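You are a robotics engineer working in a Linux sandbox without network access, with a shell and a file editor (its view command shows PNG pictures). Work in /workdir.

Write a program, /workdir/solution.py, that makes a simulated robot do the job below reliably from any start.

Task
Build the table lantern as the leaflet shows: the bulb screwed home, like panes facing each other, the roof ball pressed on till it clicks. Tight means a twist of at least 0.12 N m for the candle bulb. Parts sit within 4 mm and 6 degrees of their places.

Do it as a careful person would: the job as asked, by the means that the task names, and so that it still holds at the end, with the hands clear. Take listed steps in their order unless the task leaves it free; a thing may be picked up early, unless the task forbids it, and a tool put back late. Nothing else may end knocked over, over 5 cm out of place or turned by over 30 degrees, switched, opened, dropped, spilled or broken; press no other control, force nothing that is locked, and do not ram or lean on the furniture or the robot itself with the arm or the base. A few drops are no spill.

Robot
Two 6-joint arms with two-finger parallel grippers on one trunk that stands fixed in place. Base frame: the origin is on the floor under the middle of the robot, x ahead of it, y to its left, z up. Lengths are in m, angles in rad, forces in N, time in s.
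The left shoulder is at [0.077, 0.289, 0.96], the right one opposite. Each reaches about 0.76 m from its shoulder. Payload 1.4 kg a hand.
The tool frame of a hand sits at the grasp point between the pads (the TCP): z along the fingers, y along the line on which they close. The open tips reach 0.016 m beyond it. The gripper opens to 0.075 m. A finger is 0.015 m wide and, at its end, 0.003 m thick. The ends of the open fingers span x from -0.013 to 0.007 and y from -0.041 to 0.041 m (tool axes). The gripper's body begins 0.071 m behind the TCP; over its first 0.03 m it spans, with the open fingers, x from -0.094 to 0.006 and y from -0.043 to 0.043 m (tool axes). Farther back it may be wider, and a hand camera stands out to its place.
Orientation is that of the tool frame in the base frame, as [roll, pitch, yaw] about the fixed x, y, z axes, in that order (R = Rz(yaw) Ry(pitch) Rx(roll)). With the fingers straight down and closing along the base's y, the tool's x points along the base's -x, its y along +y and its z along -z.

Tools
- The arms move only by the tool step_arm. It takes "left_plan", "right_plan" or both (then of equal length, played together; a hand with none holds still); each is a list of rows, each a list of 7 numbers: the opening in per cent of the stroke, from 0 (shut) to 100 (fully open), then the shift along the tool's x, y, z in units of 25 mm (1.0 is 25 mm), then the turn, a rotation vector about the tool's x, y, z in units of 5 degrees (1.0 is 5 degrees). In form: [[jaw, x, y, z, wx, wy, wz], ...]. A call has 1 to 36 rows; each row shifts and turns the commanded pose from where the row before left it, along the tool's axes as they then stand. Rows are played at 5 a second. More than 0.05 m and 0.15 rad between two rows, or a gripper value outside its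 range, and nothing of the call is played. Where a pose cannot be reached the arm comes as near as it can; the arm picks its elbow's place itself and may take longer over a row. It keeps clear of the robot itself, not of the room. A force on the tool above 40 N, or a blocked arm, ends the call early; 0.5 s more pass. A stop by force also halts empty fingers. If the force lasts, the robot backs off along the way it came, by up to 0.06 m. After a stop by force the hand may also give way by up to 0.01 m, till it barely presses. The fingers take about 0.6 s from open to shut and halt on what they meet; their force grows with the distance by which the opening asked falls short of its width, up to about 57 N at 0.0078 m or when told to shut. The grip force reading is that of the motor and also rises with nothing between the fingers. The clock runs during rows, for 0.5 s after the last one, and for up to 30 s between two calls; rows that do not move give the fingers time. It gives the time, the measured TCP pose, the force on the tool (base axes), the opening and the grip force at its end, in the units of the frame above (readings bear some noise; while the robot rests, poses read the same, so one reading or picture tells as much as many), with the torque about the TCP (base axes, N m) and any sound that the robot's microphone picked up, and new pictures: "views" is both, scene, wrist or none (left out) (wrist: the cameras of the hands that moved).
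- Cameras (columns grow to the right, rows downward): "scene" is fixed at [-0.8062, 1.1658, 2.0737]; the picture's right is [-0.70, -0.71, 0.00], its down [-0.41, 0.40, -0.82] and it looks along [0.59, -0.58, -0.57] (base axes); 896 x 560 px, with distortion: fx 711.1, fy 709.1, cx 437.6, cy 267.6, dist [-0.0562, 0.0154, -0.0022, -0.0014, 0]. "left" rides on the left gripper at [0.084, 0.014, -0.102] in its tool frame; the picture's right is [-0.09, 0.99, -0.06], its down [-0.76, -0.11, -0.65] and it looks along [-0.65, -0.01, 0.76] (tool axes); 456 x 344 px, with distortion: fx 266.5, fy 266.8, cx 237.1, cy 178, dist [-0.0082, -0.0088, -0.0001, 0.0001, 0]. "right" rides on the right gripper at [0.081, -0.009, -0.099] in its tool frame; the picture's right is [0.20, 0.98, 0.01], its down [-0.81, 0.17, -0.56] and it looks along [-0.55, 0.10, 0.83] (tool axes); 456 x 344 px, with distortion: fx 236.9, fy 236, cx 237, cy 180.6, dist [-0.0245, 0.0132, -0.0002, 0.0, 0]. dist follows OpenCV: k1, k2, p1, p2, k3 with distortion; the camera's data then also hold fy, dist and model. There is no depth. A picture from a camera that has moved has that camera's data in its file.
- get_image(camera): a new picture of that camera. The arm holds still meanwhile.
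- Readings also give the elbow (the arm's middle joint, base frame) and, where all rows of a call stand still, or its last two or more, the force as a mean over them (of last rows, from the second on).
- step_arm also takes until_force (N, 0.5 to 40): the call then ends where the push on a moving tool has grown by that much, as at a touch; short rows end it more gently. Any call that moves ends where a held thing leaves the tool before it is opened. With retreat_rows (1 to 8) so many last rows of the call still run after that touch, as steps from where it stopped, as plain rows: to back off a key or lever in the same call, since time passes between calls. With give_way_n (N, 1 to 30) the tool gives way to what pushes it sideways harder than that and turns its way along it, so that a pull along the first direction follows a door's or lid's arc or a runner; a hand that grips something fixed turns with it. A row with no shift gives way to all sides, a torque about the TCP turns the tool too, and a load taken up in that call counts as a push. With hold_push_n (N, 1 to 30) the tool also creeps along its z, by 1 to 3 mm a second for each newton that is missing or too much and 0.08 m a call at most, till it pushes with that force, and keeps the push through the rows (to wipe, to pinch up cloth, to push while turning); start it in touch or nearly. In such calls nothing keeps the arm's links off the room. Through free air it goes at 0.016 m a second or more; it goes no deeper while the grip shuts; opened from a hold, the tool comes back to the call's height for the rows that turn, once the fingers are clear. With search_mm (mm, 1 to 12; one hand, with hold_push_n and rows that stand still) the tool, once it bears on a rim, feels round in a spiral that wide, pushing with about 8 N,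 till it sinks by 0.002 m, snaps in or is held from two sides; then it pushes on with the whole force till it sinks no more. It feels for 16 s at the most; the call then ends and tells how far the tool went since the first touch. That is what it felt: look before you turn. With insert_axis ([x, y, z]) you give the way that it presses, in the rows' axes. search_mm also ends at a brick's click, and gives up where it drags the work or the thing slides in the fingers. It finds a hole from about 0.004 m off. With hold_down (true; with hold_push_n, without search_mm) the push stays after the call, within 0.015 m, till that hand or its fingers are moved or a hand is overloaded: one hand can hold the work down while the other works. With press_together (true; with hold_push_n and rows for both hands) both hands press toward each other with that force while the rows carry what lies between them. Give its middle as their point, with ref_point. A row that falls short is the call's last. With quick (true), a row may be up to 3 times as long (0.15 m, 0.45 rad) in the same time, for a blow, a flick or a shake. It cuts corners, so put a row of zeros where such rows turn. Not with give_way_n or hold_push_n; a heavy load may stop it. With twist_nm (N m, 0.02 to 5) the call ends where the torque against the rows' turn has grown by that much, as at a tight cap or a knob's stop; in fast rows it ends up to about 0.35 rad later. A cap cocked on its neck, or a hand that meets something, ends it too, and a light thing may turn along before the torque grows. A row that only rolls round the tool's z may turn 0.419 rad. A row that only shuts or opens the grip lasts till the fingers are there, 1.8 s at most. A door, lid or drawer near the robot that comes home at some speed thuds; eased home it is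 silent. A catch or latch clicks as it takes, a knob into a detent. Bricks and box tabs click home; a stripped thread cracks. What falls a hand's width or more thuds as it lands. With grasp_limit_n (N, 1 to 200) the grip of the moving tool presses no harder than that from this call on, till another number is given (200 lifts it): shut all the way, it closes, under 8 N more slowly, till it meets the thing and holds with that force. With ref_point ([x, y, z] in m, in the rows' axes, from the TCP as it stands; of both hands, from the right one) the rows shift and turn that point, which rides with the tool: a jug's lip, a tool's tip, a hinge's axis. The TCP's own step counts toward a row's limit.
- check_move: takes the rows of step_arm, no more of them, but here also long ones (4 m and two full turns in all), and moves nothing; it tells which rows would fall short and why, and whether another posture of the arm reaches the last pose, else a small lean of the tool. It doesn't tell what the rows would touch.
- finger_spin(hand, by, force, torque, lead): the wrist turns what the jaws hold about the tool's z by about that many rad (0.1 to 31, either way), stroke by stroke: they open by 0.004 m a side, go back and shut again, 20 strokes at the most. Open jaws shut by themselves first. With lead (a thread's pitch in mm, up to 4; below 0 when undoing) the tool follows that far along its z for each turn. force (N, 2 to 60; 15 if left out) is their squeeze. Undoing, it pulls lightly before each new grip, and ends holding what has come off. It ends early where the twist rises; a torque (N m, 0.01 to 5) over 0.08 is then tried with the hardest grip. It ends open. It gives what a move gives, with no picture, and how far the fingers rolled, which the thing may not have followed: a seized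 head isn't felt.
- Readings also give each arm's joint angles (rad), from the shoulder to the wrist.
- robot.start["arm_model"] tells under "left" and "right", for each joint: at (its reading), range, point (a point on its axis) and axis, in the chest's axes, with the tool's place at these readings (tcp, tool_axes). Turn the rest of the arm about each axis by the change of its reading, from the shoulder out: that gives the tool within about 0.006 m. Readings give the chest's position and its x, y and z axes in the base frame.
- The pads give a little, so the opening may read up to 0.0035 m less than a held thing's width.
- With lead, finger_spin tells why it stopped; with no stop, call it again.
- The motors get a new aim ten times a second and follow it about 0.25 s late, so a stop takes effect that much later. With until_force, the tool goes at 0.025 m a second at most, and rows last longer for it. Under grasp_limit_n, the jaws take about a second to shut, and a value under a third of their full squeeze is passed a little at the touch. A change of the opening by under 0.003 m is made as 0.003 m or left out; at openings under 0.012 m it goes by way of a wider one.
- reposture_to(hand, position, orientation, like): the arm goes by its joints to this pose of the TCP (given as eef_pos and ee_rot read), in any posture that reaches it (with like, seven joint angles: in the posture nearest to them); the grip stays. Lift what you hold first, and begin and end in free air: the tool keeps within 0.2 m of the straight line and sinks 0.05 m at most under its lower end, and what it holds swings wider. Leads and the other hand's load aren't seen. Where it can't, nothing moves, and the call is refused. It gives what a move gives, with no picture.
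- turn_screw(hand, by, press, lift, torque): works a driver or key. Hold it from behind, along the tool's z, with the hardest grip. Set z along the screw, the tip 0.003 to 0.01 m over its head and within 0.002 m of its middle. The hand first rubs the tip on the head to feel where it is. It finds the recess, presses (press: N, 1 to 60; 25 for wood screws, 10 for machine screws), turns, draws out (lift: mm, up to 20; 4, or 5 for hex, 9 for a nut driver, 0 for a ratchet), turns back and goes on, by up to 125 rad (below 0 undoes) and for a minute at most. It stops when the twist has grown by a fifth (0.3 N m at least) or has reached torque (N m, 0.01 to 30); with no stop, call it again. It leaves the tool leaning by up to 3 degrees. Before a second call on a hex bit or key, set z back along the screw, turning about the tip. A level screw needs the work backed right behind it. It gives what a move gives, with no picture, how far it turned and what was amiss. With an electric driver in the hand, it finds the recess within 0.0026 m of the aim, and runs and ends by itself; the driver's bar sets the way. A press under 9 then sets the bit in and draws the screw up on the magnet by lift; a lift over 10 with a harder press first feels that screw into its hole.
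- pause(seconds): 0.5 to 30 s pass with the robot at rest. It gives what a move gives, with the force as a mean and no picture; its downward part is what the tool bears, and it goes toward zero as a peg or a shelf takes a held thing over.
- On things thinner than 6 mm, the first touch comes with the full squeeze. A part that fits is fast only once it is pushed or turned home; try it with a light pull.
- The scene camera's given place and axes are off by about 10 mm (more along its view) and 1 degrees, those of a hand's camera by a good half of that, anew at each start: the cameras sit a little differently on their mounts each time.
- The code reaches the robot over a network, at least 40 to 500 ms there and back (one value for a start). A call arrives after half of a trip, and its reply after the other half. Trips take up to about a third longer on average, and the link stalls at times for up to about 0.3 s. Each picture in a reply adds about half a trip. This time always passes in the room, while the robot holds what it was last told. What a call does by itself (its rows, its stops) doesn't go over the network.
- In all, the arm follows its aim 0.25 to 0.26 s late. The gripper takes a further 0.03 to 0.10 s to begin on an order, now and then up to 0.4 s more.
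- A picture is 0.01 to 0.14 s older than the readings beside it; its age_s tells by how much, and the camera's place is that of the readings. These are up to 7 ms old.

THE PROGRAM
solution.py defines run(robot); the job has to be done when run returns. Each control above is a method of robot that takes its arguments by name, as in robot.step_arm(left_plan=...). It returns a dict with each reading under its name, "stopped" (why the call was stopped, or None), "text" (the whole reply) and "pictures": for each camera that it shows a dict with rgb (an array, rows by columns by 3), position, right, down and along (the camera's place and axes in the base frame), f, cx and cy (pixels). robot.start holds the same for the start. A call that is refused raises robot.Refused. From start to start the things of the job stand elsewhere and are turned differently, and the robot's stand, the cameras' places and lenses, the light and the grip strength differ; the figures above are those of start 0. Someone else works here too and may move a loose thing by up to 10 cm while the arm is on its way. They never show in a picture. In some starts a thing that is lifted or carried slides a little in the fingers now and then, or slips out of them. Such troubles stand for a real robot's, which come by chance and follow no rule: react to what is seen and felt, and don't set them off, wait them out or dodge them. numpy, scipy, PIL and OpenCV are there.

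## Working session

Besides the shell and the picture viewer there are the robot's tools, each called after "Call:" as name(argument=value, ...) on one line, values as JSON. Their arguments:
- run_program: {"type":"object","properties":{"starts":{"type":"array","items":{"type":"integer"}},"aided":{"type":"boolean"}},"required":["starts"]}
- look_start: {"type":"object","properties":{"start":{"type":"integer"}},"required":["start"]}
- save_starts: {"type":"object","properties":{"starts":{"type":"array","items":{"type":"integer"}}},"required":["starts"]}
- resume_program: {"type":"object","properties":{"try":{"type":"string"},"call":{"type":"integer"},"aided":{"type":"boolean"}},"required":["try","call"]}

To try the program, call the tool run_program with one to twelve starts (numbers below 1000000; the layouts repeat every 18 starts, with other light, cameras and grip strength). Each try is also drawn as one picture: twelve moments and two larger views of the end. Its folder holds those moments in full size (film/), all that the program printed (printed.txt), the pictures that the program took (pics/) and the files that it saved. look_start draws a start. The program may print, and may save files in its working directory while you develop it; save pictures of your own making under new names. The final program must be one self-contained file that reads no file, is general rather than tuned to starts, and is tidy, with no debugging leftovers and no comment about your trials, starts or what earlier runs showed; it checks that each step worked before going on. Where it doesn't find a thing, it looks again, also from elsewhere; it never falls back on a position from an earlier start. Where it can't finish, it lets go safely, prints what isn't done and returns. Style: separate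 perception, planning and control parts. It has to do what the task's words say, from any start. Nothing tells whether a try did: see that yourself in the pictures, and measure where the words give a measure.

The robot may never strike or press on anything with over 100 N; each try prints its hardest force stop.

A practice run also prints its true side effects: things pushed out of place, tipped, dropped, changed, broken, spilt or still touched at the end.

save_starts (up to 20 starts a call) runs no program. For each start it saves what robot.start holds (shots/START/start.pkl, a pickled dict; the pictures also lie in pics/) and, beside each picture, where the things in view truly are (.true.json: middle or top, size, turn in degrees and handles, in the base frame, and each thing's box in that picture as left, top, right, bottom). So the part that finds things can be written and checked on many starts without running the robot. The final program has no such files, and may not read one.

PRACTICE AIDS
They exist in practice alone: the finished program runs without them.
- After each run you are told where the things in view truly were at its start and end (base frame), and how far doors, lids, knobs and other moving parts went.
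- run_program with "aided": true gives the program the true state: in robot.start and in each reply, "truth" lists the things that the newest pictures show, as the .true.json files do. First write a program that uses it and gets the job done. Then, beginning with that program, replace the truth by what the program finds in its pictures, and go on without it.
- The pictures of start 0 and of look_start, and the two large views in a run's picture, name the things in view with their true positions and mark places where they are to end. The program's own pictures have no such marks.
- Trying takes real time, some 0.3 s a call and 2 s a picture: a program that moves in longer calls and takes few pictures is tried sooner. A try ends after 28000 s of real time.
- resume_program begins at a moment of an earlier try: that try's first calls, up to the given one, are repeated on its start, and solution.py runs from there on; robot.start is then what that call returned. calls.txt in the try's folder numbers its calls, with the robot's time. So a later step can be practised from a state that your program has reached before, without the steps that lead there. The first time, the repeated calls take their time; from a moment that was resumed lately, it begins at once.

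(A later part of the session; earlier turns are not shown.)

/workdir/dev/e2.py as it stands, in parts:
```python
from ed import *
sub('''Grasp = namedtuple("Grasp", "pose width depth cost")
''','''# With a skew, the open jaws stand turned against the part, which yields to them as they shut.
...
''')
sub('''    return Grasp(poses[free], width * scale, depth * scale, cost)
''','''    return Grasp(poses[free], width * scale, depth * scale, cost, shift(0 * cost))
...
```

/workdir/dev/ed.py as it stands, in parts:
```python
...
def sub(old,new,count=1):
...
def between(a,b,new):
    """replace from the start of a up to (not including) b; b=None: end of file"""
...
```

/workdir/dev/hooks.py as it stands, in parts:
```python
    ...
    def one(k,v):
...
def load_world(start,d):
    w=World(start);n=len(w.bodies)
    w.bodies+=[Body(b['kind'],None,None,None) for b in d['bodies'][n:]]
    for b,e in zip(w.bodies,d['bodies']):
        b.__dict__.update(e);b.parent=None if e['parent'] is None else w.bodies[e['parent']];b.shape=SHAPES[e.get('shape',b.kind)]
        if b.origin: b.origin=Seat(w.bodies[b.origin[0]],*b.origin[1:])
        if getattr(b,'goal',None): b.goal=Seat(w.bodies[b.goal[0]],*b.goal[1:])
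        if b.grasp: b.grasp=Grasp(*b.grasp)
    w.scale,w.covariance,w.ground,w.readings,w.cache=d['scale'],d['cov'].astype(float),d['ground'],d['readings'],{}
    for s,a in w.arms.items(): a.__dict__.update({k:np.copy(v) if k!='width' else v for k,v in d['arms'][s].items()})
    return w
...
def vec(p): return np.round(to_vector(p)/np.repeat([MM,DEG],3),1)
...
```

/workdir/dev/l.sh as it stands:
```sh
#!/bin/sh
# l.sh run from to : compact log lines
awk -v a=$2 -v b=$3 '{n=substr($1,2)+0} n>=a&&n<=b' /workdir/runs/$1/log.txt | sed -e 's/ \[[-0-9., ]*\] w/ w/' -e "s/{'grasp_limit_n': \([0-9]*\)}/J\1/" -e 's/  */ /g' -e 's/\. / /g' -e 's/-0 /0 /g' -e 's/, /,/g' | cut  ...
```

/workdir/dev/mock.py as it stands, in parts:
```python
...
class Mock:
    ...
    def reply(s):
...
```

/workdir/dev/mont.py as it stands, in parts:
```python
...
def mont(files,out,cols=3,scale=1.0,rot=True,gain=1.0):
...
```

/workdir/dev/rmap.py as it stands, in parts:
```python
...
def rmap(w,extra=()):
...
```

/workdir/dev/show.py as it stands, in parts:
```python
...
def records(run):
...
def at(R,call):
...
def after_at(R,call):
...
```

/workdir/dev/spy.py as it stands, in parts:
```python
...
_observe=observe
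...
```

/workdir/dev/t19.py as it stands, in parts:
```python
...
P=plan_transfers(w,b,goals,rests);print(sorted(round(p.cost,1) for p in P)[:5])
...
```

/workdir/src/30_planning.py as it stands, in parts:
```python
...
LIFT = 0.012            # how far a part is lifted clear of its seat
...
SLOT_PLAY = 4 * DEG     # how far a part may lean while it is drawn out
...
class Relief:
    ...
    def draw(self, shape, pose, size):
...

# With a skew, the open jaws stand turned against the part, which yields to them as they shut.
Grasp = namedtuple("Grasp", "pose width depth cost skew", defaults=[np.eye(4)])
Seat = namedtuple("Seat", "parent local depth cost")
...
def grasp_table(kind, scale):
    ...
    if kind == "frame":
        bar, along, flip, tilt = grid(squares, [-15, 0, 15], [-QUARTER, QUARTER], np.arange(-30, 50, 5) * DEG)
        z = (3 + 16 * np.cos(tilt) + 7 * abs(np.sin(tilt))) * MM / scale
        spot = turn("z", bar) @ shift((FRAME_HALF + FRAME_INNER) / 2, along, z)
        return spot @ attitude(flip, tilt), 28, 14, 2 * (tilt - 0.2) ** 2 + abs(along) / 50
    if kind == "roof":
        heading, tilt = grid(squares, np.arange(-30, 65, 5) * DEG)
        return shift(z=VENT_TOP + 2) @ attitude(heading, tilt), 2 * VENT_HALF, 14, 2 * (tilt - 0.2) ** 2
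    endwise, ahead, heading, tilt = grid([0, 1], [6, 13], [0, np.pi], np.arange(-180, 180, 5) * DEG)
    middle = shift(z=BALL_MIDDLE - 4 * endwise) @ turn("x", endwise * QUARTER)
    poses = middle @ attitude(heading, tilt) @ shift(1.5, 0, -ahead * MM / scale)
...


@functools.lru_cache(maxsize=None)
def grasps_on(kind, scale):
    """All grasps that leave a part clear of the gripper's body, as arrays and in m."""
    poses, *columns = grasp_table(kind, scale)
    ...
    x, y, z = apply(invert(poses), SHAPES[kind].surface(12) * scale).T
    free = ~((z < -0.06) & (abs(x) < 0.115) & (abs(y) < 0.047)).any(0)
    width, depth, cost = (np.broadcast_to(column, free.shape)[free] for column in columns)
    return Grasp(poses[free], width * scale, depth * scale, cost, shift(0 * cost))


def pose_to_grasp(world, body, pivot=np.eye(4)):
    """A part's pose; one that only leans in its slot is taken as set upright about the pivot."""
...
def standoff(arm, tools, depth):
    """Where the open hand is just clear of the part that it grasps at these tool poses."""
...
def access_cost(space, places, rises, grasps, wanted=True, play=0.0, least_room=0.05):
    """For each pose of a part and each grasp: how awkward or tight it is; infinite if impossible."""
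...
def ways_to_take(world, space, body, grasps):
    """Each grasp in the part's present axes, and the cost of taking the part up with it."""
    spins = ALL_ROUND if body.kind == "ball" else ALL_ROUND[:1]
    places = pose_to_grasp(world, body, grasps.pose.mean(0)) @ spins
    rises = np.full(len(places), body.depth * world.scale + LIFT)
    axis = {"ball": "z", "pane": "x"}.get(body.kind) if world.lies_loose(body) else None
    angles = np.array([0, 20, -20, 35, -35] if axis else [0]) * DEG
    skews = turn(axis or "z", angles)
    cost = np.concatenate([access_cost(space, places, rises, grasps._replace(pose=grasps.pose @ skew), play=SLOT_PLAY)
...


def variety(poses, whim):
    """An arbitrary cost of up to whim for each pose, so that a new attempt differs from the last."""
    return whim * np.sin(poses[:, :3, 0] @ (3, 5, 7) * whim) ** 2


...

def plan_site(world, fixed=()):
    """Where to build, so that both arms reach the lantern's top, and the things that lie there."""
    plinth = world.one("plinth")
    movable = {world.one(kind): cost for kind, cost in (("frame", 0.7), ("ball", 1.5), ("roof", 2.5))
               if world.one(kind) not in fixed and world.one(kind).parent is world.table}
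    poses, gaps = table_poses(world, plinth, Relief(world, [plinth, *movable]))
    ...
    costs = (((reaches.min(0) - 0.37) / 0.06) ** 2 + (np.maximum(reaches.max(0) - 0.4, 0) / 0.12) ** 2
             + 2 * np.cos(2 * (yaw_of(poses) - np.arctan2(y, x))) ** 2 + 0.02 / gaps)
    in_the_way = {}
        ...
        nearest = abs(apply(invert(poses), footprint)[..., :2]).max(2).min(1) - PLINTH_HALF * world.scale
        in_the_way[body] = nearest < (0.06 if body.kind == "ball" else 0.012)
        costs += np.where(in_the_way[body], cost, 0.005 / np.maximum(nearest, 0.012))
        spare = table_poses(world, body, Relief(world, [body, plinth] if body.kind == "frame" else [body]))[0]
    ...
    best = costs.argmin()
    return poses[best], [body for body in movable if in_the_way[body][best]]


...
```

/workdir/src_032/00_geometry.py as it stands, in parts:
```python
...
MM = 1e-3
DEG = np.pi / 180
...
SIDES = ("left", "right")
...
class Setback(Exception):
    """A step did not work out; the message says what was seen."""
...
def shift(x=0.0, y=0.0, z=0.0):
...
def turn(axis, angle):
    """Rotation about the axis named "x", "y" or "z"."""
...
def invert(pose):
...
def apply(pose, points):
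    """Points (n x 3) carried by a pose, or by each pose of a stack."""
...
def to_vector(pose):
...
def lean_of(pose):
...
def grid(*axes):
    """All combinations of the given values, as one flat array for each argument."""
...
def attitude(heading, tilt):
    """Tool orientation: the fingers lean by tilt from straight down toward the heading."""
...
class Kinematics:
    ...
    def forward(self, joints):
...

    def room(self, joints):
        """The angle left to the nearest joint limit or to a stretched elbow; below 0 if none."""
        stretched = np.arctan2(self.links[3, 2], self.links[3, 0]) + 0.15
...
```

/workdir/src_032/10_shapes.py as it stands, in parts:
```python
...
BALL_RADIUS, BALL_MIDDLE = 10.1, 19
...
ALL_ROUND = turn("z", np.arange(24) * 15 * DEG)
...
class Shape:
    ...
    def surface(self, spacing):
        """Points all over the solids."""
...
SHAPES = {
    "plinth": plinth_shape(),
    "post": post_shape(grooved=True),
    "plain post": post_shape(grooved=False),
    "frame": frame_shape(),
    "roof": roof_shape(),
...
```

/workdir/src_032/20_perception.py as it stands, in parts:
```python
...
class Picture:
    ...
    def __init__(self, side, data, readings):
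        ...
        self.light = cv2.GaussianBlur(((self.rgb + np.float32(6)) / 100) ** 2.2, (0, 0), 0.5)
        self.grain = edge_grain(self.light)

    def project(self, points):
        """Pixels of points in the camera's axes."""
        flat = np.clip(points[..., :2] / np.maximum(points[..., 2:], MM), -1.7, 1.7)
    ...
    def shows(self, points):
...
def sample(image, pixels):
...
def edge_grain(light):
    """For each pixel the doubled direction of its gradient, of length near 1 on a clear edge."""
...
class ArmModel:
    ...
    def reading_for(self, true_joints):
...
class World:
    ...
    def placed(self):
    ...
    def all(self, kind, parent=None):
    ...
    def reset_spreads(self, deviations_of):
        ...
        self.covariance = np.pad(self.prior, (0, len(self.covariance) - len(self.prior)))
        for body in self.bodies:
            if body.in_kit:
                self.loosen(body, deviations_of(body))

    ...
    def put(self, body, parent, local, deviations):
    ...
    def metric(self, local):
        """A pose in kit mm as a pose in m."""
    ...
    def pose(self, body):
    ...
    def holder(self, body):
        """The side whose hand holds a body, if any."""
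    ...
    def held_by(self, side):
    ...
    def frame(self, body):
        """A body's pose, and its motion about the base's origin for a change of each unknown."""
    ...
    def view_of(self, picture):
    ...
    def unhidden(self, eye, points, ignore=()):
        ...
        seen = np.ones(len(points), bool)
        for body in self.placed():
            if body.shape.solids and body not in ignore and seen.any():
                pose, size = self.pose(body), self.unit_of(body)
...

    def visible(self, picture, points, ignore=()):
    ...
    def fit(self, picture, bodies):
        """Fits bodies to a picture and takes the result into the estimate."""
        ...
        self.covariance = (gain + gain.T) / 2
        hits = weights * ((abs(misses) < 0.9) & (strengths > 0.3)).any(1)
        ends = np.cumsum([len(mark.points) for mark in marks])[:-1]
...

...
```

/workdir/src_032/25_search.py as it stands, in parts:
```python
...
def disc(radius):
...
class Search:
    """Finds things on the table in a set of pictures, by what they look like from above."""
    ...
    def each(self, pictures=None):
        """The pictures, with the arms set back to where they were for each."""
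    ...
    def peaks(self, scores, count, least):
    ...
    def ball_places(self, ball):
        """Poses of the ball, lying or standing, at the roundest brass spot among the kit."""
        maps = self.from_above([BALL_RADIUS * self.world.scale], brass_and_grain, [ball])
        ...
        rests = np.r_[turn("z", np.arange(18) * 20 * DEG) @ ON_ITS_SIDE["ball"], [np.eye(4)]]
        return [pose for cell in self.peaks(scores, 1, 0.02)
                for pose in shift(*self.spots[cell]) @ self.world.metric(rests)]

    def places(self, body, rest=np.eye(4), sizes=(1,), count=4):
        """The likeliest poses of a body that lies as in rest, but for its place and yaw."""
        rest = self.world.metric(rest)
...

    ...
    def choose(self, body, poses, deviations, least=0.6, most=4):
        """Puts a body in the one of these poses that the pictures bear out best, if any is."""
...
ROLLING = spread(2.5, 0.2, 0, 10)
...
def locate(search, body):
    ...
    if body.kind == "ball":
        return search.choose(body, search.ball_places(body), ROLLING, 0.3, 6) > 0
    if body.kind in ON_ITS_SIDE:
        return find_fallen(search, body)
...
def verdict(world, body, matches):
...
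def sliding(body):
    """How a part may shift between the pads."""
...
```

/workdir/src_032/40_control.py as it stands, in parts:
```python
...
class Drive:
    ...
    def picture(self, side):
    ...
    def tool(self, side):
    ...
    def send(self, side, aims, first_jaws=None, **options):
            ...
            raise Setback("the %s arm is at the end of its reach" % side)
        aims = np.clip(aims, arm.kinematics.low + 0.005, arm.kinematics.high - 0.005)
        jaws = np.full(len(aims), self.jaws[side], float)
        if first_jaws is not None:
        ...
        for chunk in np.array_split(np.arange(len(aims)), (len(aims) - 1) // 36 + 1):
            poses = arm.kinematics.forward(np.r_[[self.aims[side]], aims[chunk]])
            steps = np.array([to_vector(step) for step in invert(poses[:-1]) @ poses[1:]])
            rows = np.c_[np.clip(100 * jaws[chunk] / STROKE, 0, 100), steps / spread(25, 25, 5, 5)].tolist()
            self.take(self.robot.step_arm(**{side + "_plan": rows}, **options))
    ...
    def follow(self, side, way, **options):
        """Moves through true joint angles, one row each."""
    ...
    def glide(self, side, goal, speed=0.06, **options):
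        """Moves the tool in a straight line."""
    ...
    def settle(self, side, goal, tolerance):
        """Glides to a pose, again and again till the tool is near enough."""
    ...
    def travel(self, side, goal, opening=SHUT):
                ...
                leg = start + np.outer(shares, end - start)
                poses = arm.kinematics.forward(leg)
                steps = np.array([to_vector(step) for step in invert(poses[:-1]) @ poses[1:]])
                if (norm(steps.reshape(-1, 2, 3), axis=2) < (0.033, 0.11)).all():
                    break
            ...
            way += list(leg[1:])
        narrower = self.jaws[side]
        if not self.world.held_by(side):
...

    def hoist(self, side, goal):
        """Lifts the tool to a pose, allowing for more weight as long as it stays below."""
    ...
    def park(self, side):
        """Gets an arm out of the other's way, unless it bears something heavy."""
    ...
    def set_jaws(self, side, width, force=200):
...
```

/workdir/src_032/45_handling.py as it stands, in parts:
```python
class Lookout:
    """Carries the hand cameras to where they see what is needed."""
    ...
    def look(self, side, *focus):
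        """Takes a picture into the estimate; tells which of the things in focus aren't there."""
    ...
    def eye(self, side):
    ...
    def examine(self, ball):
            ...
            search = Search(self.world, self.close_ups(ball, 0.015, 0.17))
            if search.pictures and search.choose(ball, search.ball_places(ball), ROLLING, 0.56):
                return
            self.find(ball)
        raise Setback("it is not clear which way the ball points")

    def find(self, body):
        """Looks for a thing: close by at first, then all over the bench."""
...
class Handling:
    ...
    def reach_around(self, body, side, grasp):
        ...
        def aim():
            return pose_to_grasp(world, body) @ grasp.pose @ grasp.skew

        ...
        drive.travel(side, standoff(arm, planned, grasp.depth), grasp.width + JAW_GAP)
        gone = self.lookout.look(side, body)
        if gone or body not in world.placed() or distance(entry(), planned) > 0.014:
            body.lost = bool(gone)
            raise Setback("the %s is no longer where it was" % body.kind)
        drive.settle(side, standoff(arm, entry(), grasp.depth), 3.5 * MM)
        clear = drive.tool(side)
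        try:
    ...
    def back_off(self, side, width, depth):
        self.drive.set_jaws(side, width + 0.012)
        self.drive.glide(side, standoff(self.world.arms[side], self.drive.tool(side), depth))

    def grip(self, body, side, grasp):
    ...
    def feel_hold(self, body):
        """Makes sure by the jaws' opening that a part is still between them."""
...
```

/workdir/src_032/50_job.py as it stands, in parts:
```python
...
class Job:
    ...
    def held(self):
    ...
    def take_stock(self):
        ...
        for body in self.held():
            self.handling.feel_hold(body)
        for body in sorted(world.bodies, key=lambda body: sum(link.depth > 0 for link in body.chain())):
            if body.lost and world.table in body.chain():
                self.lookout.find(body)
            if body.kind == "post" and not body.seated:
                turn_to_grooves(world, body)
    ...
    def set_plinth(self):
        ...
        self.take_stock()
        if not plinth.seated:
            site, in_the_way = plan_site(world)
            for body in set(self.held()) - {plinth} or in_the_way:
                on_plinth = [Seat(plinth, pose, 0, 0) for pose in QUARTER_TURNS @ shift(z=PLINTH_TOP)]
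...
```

View /workdir/dev/a.png

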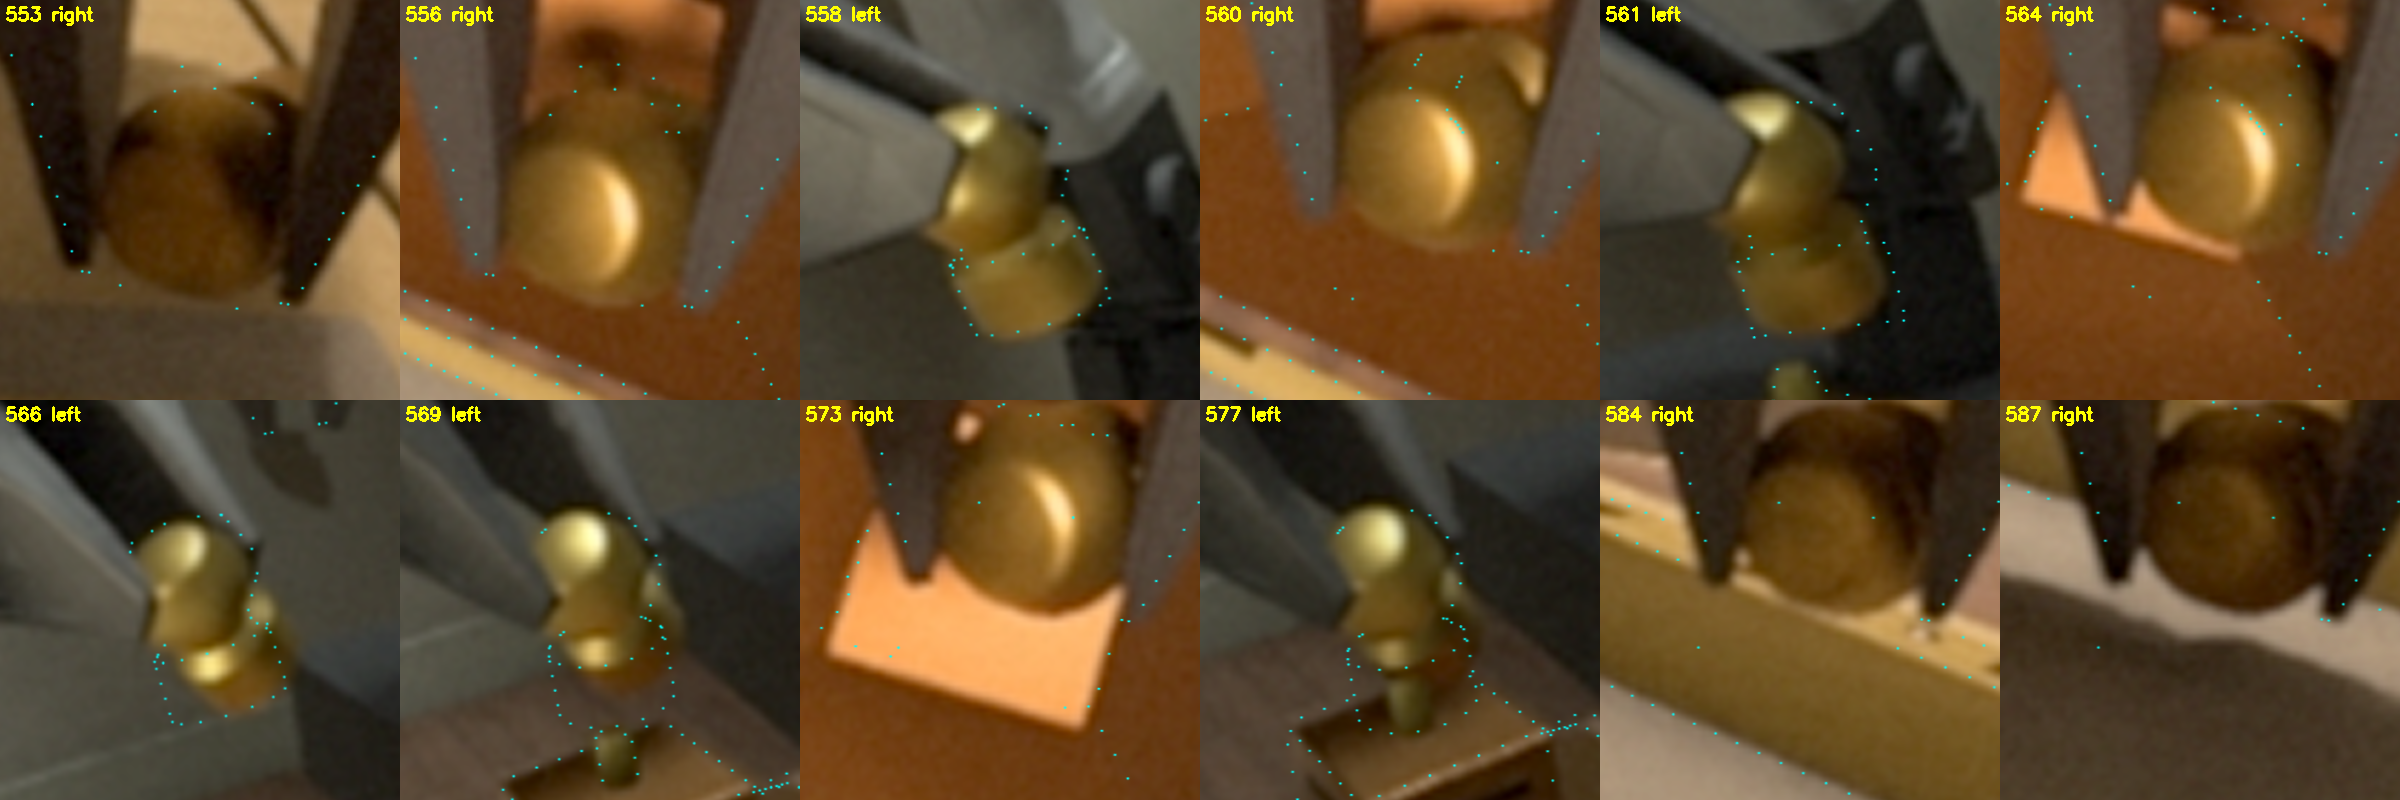

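```bash
cd /workdir/dev && W=130 ./l.sh 032_start70 474 500 | grep -v "choose" | cut -c1-125 | grep -v "^\[[0-9]*\]  [lr] "; python show.py 032_start70 3 0.6 485 488 490b 490 491 498 2>&1 | tail -1;  grep -h -A12 "PLACE ball on roof" ../runs/03[02]_*/log.txt | grep look | sed 's/.*look \(.\).* ball \([0-9./]*\).*/\1\2/' | tr '\n' ' '
```

```text
[476] grasp err [ 1.4 -1 2.8 0.1 0.1 -0.2] TRUTH [0.484,-0.154,0.748] est-true [ -3 -15 -4.] yaw 77.0 tilt 0
[482] look r scen 0.75/126 frame 0.91/216 d[-0.7 -0.2 0.5 -0.8 0 0 ]
[482] in hand [-2.3 -0.1 -2.3 -0.7 -0.1 0.3]
[482] PLACE frame on plinth [314.6 -59.2 878.6 1.1 -0.1 172.8]
[485] look r scen 0.70/289 frame 0.87/218 d[ 0.1 0.2 0 0 0.1 0.1]
[485] in hand [-2.2 -0.3 -2.3 -0.8 -0.2 0.2]
[488] look l scen 0.56/295 frame 0.87/167 d[0 0 0 0 0.1 0 ]
[490] look r scen 0.63/204 frame 0.88/218 d[0 0 0 0 0 -0.] LOST:plinth
[491] look l scen 0.31/100 frame 0.88/175 d[ 0 0 0 0 0 -0.] LOST:plinth LOST:pane rack
[491] POKE
[492] threaded [-0.3 -0.1 -5.5 0.7 -0.8 -1.4] 
[494] look r scen 0.27/55 frame 0.78/218 d[0 0.1 0 0 0 0 ] LOST:plinth LOST:pane rack
[494] lowered [-1.4 -0.7 0.1 0 0.2 0 ]
[498] look r scen 0.15/103 frame 0.75/265 d[ 0.8 -0.5 0.6 0 -0.1 0.1] LOST:plinth LOST:post rack LOST:pane rack
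[499] look l scen 0.30/45 frame 0.78/210 d[ 0.3 -0.1 -0.5 0.2 0 0 ] LOST:plinth LOST:post rack LOST:pane rack
[499] SITS frame True [-0.3 -0.4 0.1 0.2 0.1 0 ] TRUTH [0.313,-0.049,0.886] est-true [ 2 -10 -1.] yaw -5.0 tilt 0
[499] STEP 12 the roof cpu 78
l0.89/32 r0.92/21 l0.86/32 r1.00/21 l0.86/48 r0.79/18 l0.82/48 r0.78/19 r0.59/11 l0.91/21 r0.77/10 l0.92/20 r0.80/43 l0.90/15 r0.76/42 l0.94/16 r0.75/16 l0.97/23 r0.63/14 l0.95/24 r0.92/48 l0.88/26 r0.91/52 l0.87/27 r0.90/17 l0.83/13 r0.93/17 l0.88/11 r0.86/44 l0.79/13 r0.90/45 l1.00/13 r0.91/45 l0.96/21 r0.82/45 l0.89/24 r0.87/16 l0.83/24 r0.79/15 l0.74/27 l0.89/23 r0.86/15 l0.98/24 r0.94/17 l0.92/53 r0.90/30 l0.96/53 r0.99/16 r0.50/13 l0.50/26 r0.63/13 l0.43/26 r0.63/13 l0.67/24 r0.71/3 l0.29/25 r1.00/5 l0.77/19 r1.00/8 l0.82/20 r0.98/43 l1.00/25 r1.00/44 l0.98/24 r0.90/47 l0.88/15 r0.89/49 l0.81/15 r0.85/43 l0.80/17 r0.87/43 l0.92/18 l0.90/28 r0.95/19 l0.92/26 r0.84/18 r0.84/17 l0.58/23 r0.89/16 l0.93/20 r0.82/45 l0.92/21 r0.96/45 l0.92/21 
```

View /workdir/dev/a.png

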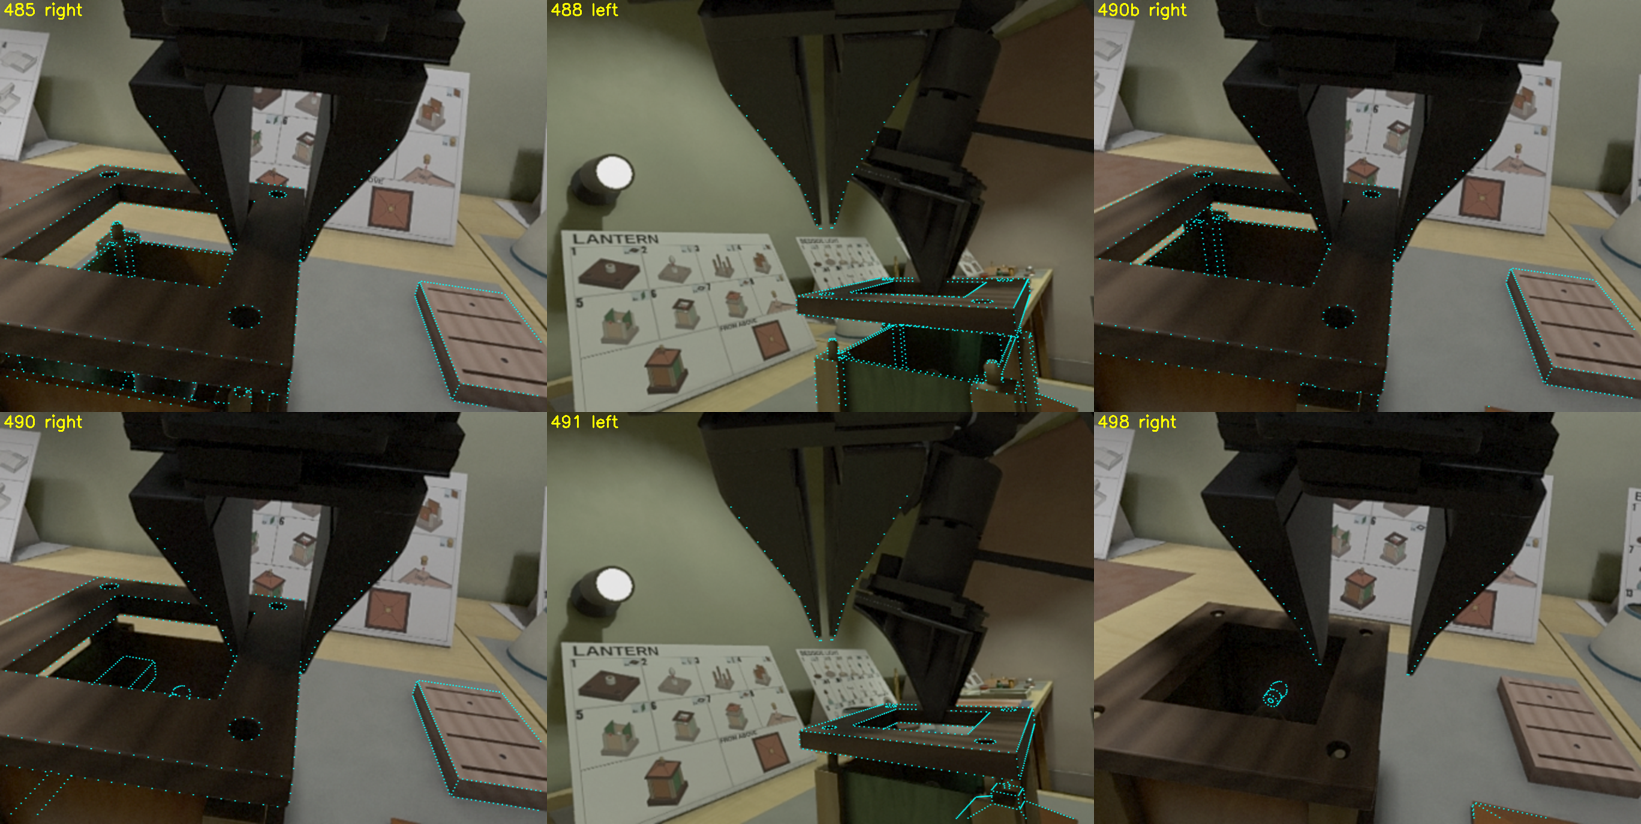

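```bash
cd /workdir/dev && cat > t26.py <<'EOF'
from show import *
R=records('032_start63');w=at(R,27)[0];P=[at(R,r[0])[1] for r in R[1:] if r[0]<=24];S=Search(w,P);ims=[]
c=np.array([[0.495,-0.157,0.748]])
for p in S.each():
    q=apply(invert(w.view_of(p)),c)
    if p.shows(q)[0]: u=p.project(q)[0];ims.append(draw(w,p,3,crop=(u[0],u[1],70,70)));print(w.visible(p,c),end='')
mont(ims,'a.png',7,1,rot=False)
old=S.peaks
def pk(s,n,l): print([(S.spots[c].round(3).tolist(),round(float(s[c]),3)) for c in old(s,4,0)]);return old(s,n,l)
S.peaks=pk;S.ball_places(w.one('ball'))
EOF
python t26.py
```

```text
[False][ True][ True][False][False][False][False][False][False][([0.495, -0.165], 0.014), ([0.48, -0.15], 0.009), ([0.387, -0.225], 0.008), ([0.357, -0.042], 0.008)]
```

View /workdir/dev/a.png

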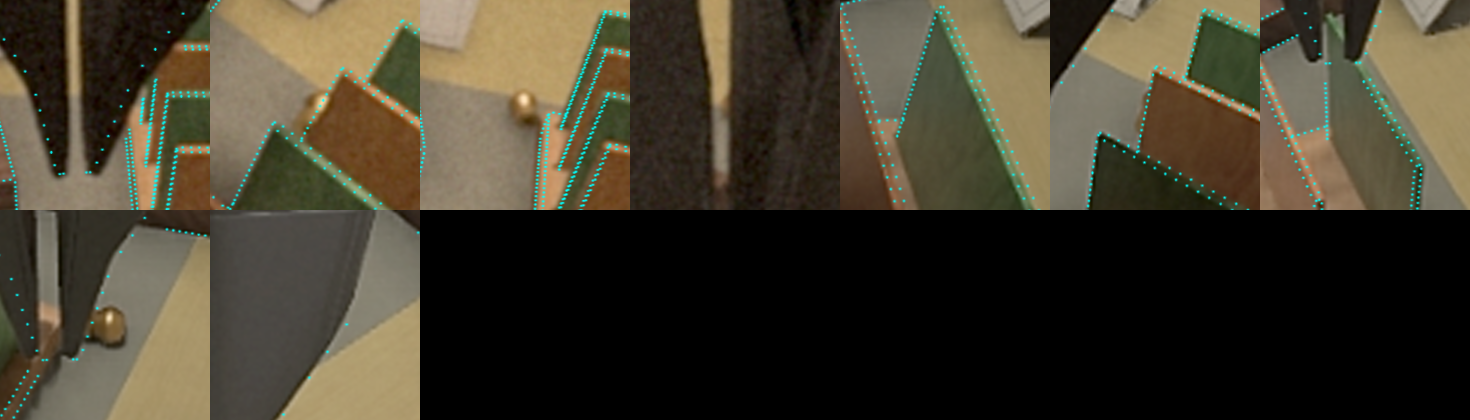

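```bash
cd /workdir/dev && cat > e10.py <<'EOF'
from ed import *
# --- ball search
sub('''        """Poses of the ball, lying or standing, at the roundest brass spot among the kit."""''',
    '''        """Poses of the ball at the roundest brass spot among the kit, and whether that stands out."""''')
between('''        return [pose for cell in self.peaks(scores, 1, 0.02)''','''
    def places(''','''        spot = self.spots.reshape(-1, 2)[scores.argmax()]
        return shift(*spot) @ self.world.metric(rests), scores.max() > 0.02
''')
sub('''        return search.choose(body, search.ball_places(body), ROLLING, 0.3, 6) > 0
''','''        poses, clear = search.ball_places(body)
        world.put(body, world.table, poses[0], ROLLING)     # failing all else, the spot to look at next
        body.lost = True
        return clear and search.choose(body, poses, ROLLING, 0.3, 6) > 0
''')
sub('''            if search.pictures and search.choose(ball, search.ball_places(ball), ROLLING, 0.56):
                return
            self.find(ball)
        raise Setback("it is not clear which way the ball points")
''','''            poses, clear = search.ball_places(ball) if search.pictures else ([], False)
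            if clear and search.choose(ball, poses, ROLLING, 0.56):
                return
            self.find(ball)
        raise Setback("it is not clear which way the ball points")

    def examine_held(self, ball):
        """Sees by both cameras whether the ball has swivelled between the pads."""
        search = Search(self.world, [self.drive.picture(side) for side in SIDES])
        if search.fit([ball], least=0.7).share < 0.7:
            x, y = grid(*[np.arange(-40, 50, 20) * DEG] * 2)
            middle = shift(z=BALL_MIDDLE * self.world.scale)
            poses = invert(ball.grasp.pose) @ middle @ turn("x", x) @ turn("y", y) @ invert(middle)
            search.choose(ball, poses, 2 * sliding(ball), 0.65)
''')
sub('''        self.lookout.look(side, body)
        return True

    def thread''','''        self.lookout.look(side, body)
        if body.kind == "ball":
            self.lookout.examine_held(body)
        return True

    def thread''')
# --- skew stays
sub('''# With a skew, the open jaws stand turned against the part, which yields to them as they shut.
Grasp = namedtuple("Grasp", "pose width depth cost skew", defaults=[np.eye(4)])''','''Grasp = namedtuple("Grasp", "pose width depth cost")''')
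sub('depth * scale, cost, shift(0 * cost))','depth * scale, cost)')
between('''    spins = ALL_ROUND if body.kind == "ball" else ALL_ROUND[:1]''','\n\ndef variety','''    spins = ALL_ROUND if body.kind == "ball" else ALL_ROUND[:1]
    places = pose_to_grasp(world, body, grasps.pose.mean(0)) @ spins
    rises = np.full(len(places), body.depth * world.scale + LIFT)
    cost = access_cost(space, places, rises, grasps, play=SLOT_PLAY)
    return grasps._replace(pose=spins[cost.argmin(0)] @ grasps.pose, cost=grasps.cost + cost.min(0))
''')
sub(' @ grasp.skew','',3)
between('''    endwise, ahead, heading, tilt = grid(''','\n\n@functools','''    skew, ahead, heading, tilt = grid(np.array([0, 25, -25, 50, -50, 90]) * DEG, [6, 13], [0, np.pi],
                                      np.arange(-180, 180, 5) * DEG)
    endwise = skew > 1
    poses = (shift(z=BALL_MIDDLE - 4 * endwise) @ turn("x", skew) @ attitude(heading, tilt)
             @ shift(1.5, 0, -ahead * MM / scale))
    collar_in_jaws = (poses[:, 2, 0] + 0.8 * poses[:, 2, 2] > -0.3) & (skew != 0) & ~endwise
    cost = np.where(collar_in_jaws, np.inf, np.where(endwise, 1, 4 * abs(skew))) + ahead / 15
    return poses, 2 * BALL_RADIUS + 8 * endwise, 8, cost
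''')
sub('''(abs(y) < 0.047)).any(0)
''','''(abs(y) < 0.047)).any(0) & np.isfinite(columns[-1])
''')
# --- dark edges, lost things hide
sub('''        self.grain = edge_grain(self.light)
''','''        self.grain = edge_grain(self.light)
        brightest = cv2.dilate(cv2.blur(np.float32(self.rgb.max(2)), (3, 3)), disc(3))
        self.legible = np.clip(brightest / 12 - 1, 0.1, 1)      # no edge can be told in the dark
''')
sub('''        hits = weights * ((abs(misses)''','''        weights = weights * sample(picture.legible, pixels[None])[0]
        hits = weights * ((abs(misses)''')
sub('''        for body in self.placed():
            if body.shape.solids''','''        for body in self.bodies:
            if body.shape.solids''')
# --- drive
between('''        aims = np.clip(aims, arm.kinematics.low''','''        jaws = np.full''','''        aims = arm.kinematics.in_rows(self.aims[side], aims)
''')
sub('''    def room(self, joints):
        """The angle left''','''    def in_rows(self, start, way):
        """A way from a start, kept within the joints' ranges and in steps that are short enough."""
        way = np.r_[[start], np.clip(way, self.low + 0.005, self.high - 0.005)]
        lengths = norm(self.steps(way).reshape(-1, 2, 3), axis=2) / (0.04, 0.13)
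        return np.concatenate([np.linspace(a, b, int(length) + 2)[1:]
                               for a, b, length in zip(way, way[1:], lengths.max(1))])

    def steps(self, way):
        """The tool's shifts and turns, in its own axes, from each posture to the next."""
        poses = self.forward(way)
        return np.array([to_vector(step) for step in invert(poses[:-1]) @ poses[1:]])

    def room(self, joints):
        """The angle left''')
sub('''            poses = arm.kinematics.forward(np.r_[[self.aims[side]], aims[chunk]])
            steps = np.array([to_vector(step) for step in invert(poses[:-1]) @ poses[1:]])
''','''            steps = arm.kinematics.steps(np.r_[[self.aims[side]], aims[chunk]])
''')
sub('''                poses = arm.kinematics.forward(leg)
                steps = np.array([to_vector(step) for step in invert(poses[:-1]) @ poses[1:]])
                if (norm(steps.reshape(-1, 2, 3), axis=2) < (0.033, 0.11)).all():''','''                if (norm(arm.kinematics.steps(leg).reshape(-1, 2, 3), axis=2) < (0.033, 0.11)).all():''')
between('''        narrower = self.jaws[side]''','''    def hoist''','''        first_jaws = self.jaws[side]
        if not self.world.held_by(side):
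            self.jaws[side] = opening
        if not self.follow(side, way, first_jaws=first_jaws):
            raise Setback("the %s arm was stopped on its way: %s" % (side, self.reply["stopped"]))
        self.note_drift(side, arm.reading_for(way[-1]) - arm.joints)

    def note_drift(self, side, miss):
        """Learns from a miss in free air: slowly where friction may explain it, else at once."""
        self.drift[side] = self.drift[side] + miss - 0.75 * np.clip(miss, -0.025, 0.025)

''')
sub('''        self.drive.set_jaws(side, width + 0.012)
        self.drive.glide(side, standoff(self.world.arms[side], self.drive.tool(side), depth))
''','''        """Opens the jaws and draws them clear of a part."""
        self.drive.set_jaws(side, width + 0.012)
        clear = standoff(self.world.arms[side], self.drive.tool(side), depth)
        self.drive.glide(side, clear)
        self.drive.settle(side, clear, 6 * MM)
''')
# --- site
sub('def plan_site(world, fixed=()):','def plan_site(world, whim=0.0):')
sub('''("roof", 2.5))
               if world.one(kind) not in fixed and world.one(kind).parent is world.table}''','''("roof", 2.5))}''')
sub('''np.arctan2(y, x))) ** 2 + 0.02 / gaps)''','''np.arctan2(y, x))) ** 2 + 0.02 / gaps + variety(poses, whim))''')
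sub('''        in_the_way[body] = nearest < (0.06 if body.kind == "ball" else 0.012)
''','''        in_the_way[body] = (nearest < (0.06 if body.kind == "ball" else 0.012)) | (body.parent is not world.table)
''')
sub('''[body for body in movable if in_the_way[body][best]]''','''[body for body in movable if in_the_way[body][best] and body.parent is not plinth]''')
sub('''        if not plinth.seated:
            site, in_the_way = plan_site(world)
            for body in set(self.held()) - {plinth} or in_the_way:''','''        if not plinth.seated or frame.parent is plinth and self.attempt % 3 == 2:
            site, in_the_way = plan_site(world, self.attempt / 3)
            for body in sorted(in_the_way, key=lambda body: not world.holder(body)):''')
sub('''            self.handling.feel_hold(body)
        for body in sorted(world.bodies''','''            self.handling.feel_hold(body)
        for side in SIDES:
            if self.attempt % 3 == 2 and not world.held_by(side):
                self.drive.park(side)
        for body in sorted(world.bodies''')
EOF
python e10.py; cat > t27.py <<'EOF'
from show import *
R=records('032_start58')
for a,b in ((556,558),(564,566)):
    w=at(R,b)[0];P=[at(R,c)[1] for c in (a,b)];ball=w.one('ball')
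    class D: world=w;picture=lambda s,side:P[side=='left']
    L=Lookout(D());L.examine_held(ball);print(vec(ball.local@ball.grasp.pose),'lean',lean_of(w.pose(ball))/DEG,Search(w,P).fit([ball]))
R=records('032_start70')
for c in (485,488,490):
    w,p,r=at(R,c);m=_observe(w,p,[w.one('frame')]);print(c,verdict(w,w.one('plinth'),m),[b.kind for b in w.bodies if b.lost])
EOF
sed -i 's/^from show import \*/from show import *\nfrom show import _observe/' t27.py; python t27.py; cat t19.py; python t19.py
```

```text
from show import *
R=records('030_start40');w,p,r=at(R,600);c=pickle.load(open(R.dir+'/ck14.pkl','rb'));w=load_world(c['start'],c['world'])
b=w.one('ball');G=grasps_on('ball',round(w.scale,6));print(vec(w.pose(b)),w.pose(b)[:3,2],b.lost,to_local(w.pose(w.one('pane rack')),w.pose(b)[:3,3]))
for side in SIDES:
    sp=Space(w,side,[b],alone=True);ways=ways_to_take(w,sp,b,G);ok=np.isfinite(ways.cost)
    print(side,ok.sum(),[(round(lean_of(p)/DEG),round(wd*1e3),round(c,1)) for p,wd,c in zip(ways.pose[ok],ways.width[ok],ways.cost[ok])][:40])
goals=final_seats(w,b);rests=rests_for(w,b);print(len(goals),len(rests))
for side in SIDES:
    sp=Space(w,side,[b],alone=True)
    pl=np.array([w.pose_on(s.parent,s.local) for s in goals]);a=access_cost(sp,pl,np.full(len(pl),0.03),G,least_room=0.07);ok=np.isfinite(a.min(0));print(side,'goal grasps',sorted({round(lean_of(p)/DEG) for p in G.pose[ok]}))
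    pl=np.array([w.pose_on(s.parent,s.local) for s in rests]);a2=access_cost(sp,pl,np.full(len(pl),0.018),G,least_room=0.07);print('rests usable',np.isfinite(a2.min(1)).sum(),'to goal',np.isfinite(a2[:,ok].min(1)).sum())
P=plan_transfers(w,b,goals,rests);print(sorted(round(p.cost,1) for p in P)[:5])
print('height over table',(w.pose(b)[2,3]-w.table_height(*w.pose(b)[:2,3]))*1e3,b.local[2,3]*1e3,vec(w.table.local),w.scale)
side='right';sp=Space(w,side,[b],alone=True);arm=w.arms[side]
places=w.pose(b)@ALL_ROUND;T=(places[:,None]@G.pose).reshape(-1,4,4);J=arm.kinematics.inverse(T);ok=arm.room(J)>0.05;print(ok.sum())
pts=hand_points(G.width.max()+JAW_GAP);A=arm_points(arm,J[ok],pts);cells=sp.relief.cells(A);gap=(A[...,2]-sp.relief.heights[cells[...,0],cells[...,1]]);m=gap.min(1);o=np.argsort(-m)[:5]
for i in o: print(round(m[i]*1e3,1),tl(T[ok][i]),A[i,gap[i].argmin()],gap[i].argmin(),len(pts))
[ 623.9 -258.4  740.1 -101.    33.8  110.6] [-0.8   0.59  0.09] False [ 0.12 -0.06  0.01]
left 0 []
right 0 []
24 144
left goal grasps [95, 99, 100, 104, 105, 108, 110, 113, 115, 117, 120, 121, 125, 126, 130, 134, 135, 138, 140, 142, 145, 148, 150, 151, 153, 155, 160, 165, 170, 175]
rests usable 105 to goal 39
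right goal grasps [90, 95, 99, 100, 104, 105, 108, 110, 113, 115, 117, 120, 121, 125, 126, 130, 134, 135, 138, 140, 142, 145, 148, 150, 151, 153, 155, 160, 165, 170]
rests usable 120 to goal 51
[np.float64(inf), np.float64(inf), np.float64(inf), np.float64(inf), np.float64(inf)]
height over table 9.151790886229861 9.151821432208113 [ -0.    0.  738.8   0.    0.7   0. ] 0.0010343470163243808
3064
1.1 15 [ 0.59 -0.26  0.73] 995 1504
1.1 15 [ 0.59 -0.26  0.73] 995 1504
0.6 17 [ 0.59 -0.26  0.73] 995 1504
0.6 17 [ 0.59 -0.26  0.73] 995 1504
-1.0 21 [ 0.58 -0.26  0.75] 1028 1504Traceback (most recent call last):
  File "/workdir/dev/t27.py", line 2, in <module>
    from show import _observe
ImportError: cannot import name '_observe' from 'show' (/workdir/dev/show.py). Did you mean: 'observe'?
```

```bash
cd /workdir/dev && cat > e10.py <<'EOF'
from ed import *
between('''    collar_in_jaws = ''','''    return poses, 2 * BALL_RADIUS''','''    collar_in_jaws = poses[:, 2, 0] + 0.8 * poses[:, 2, 2] > -0.3       # then a skew would not last
    cost = np.where(endwise, 1, (4 + 4 * collar_in_jaws) * abs(skew)) + ahead / 15
''')
sub(' & np.isfinite(columns[-1])','')
EOF
python e10.py; tail -12 hooks.py | cut -c1-100; sed -i '/import _observe/d; s/_observe/observe/' t27.py; python t27.py; time python t19.py | cut -c1-200 | head -9
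```

```text
            side=k.get('hand') or k.get('camera') or ('left' if 'left_plan' in k else 'right')
            if name not in('check_move','get_image'):
                extra=[l for l in r['text'].split('\n') if l and not l.startswith(('left_','right_',
                say('   .',side[0],len(k.get(side+'_plan',[])),{a:(np.round(b,2).tolist() if not isi
                with open('moves.pkl','ab') as o: pickle.dump((CALLS[0],name,k,{a:b for a,b in r.ite
            if r.get('pictures'):
                d=dump_world(s.world);d['cov']=d['cov'].astype(np.float32);s.truth=r.get('truth')
                with open('rec.pkl','ab') as o: pickle.dump((CALLS[0],slim(r,True),d),o)
            return r
        return f
def vec(p): return np.round(to_vector(p)/np.repeat([MM,DEG],3),1)
def tl(T): return round((np.pi-lean_of(T))/DEG)
[ 623.9 -258.4  740.1 -101.    33.8  110.6] [-0.8   0.59  0.09] False [ 0.12 -0.06  0.01]
left 0 []
right 22 [(108, 21, np.float64(5.5)), (113, 21, np.float64(5.4)), (117, 21, np.float64(5.4)), (121, 21, np.float64(6.6)), (126, 21, np.float64(6.6)), (108, 21, np.float64(5.5)), (113, 21, np.float64(5
24 144
left goal grasps [95, 99, 100, 104, 105, 108, 110, 113, 115, 117, 120, 121, 125, 126, 130, 134, 135, 138, 140, 142, 145, 148, 150, 151, 153, 155, 160, 165, 170, 175]
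rests usable 112 to goal 44
right goal grasps [90, 95, 99, 100, 104, 105, 108, 110, 113, 115, 117, 120, 121, 125, 126, 130, 134, 135, 138, 140, 142, 145, 148, 150, 151, 153, 155, 160, 165, 170]
rests usable 127 to goal 59
[np.float64(7.7), np.float64(7.9), np.float64(8.5), np.float64(12.3), np.float64(12.4)]Traceback (most recent call last):
  File "/workdir/dev/t27.py", line 4, in <module>
    w=at(R,b)[0];P=[at(R,c)[1] for c in (a,b)];ball=w.one('ball')
      ~~^^^^^
  File "/workdir/dev/show.py", line 15, in at
    i=[r[0] for r in R].index(call,1);w=load_world(R[0][1],R[i][2]);s=[s for s in SIDES if s in R[i][1]['pictures']][0]
                                        ~~~~~~~~~~^^^^^^^^^^^^^^^^^
  File "<string>", line 28, in load_world
TypeError: Grasp.__new__() takes 5 positional arguments but 6 were given

real	0m14.269s
user	0m13.490s
sys	0m0.780s
```

```bash
cd /workdir/dev && sed -i 's/b.grasp=Grasp(\*b.grasp)/b.grasp=Grasp(*b.grasp[:4])/' hooks.py; python t27.py; cat > t28.py <<'EOF'
from rmap import *
R=records('032_start62');ims=[]
for c in ([r[0] for r in R[1:] if r[0]<56][-1],83):
    w=after_at(R,c)[0];print(c,[b.kind for b in w.bodies if b.lost],w.one('frame').parent.kind);t0=time.time();site,way=plan_site(w);print(vec(site),[b.kind for b in way],time.time()-t0)
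    ims.append(rmap(w,[apply(site,SHAPES['plinth'].surface(6)*w.scale)]))
mont(ims,'a.png',2,0.7,rot=False)
EOF
python t28.py
```

```text
[-3.   2.4 -0.2 11.1  2.1 18.6] lean 22.643345063460302 Match(share=np.float64(0.746299561359598), amount=np.float64(44.437624036024324))
[ -1.9   0.3   6.2 -11.9  13.9  -2.1] lean 1.7926816774449335 Match(share=np.float64(0.3914650417762441), amount=np.float64(37.678632455744335))
485 Match(share=np.float64(0.6289685249550655), amount=np.float64(66.35650414907961)) []
488 Match(share=np.float64(0.6653006068815738), amount=np.float64(140.48323836937186)) []
490 Match(share=np.float64(0.7019125708280769), amount=np.float64(26.231607950916853)) []
55 [] hand
[ 371.1 -289.7    0.     0.     0.    37.5] ['frame'] 0.992938756942749
83 ['frame'] plinth
[ 359.1 -277.7    0.     0.     0.    60. ] [] 0.9053833484649658
```

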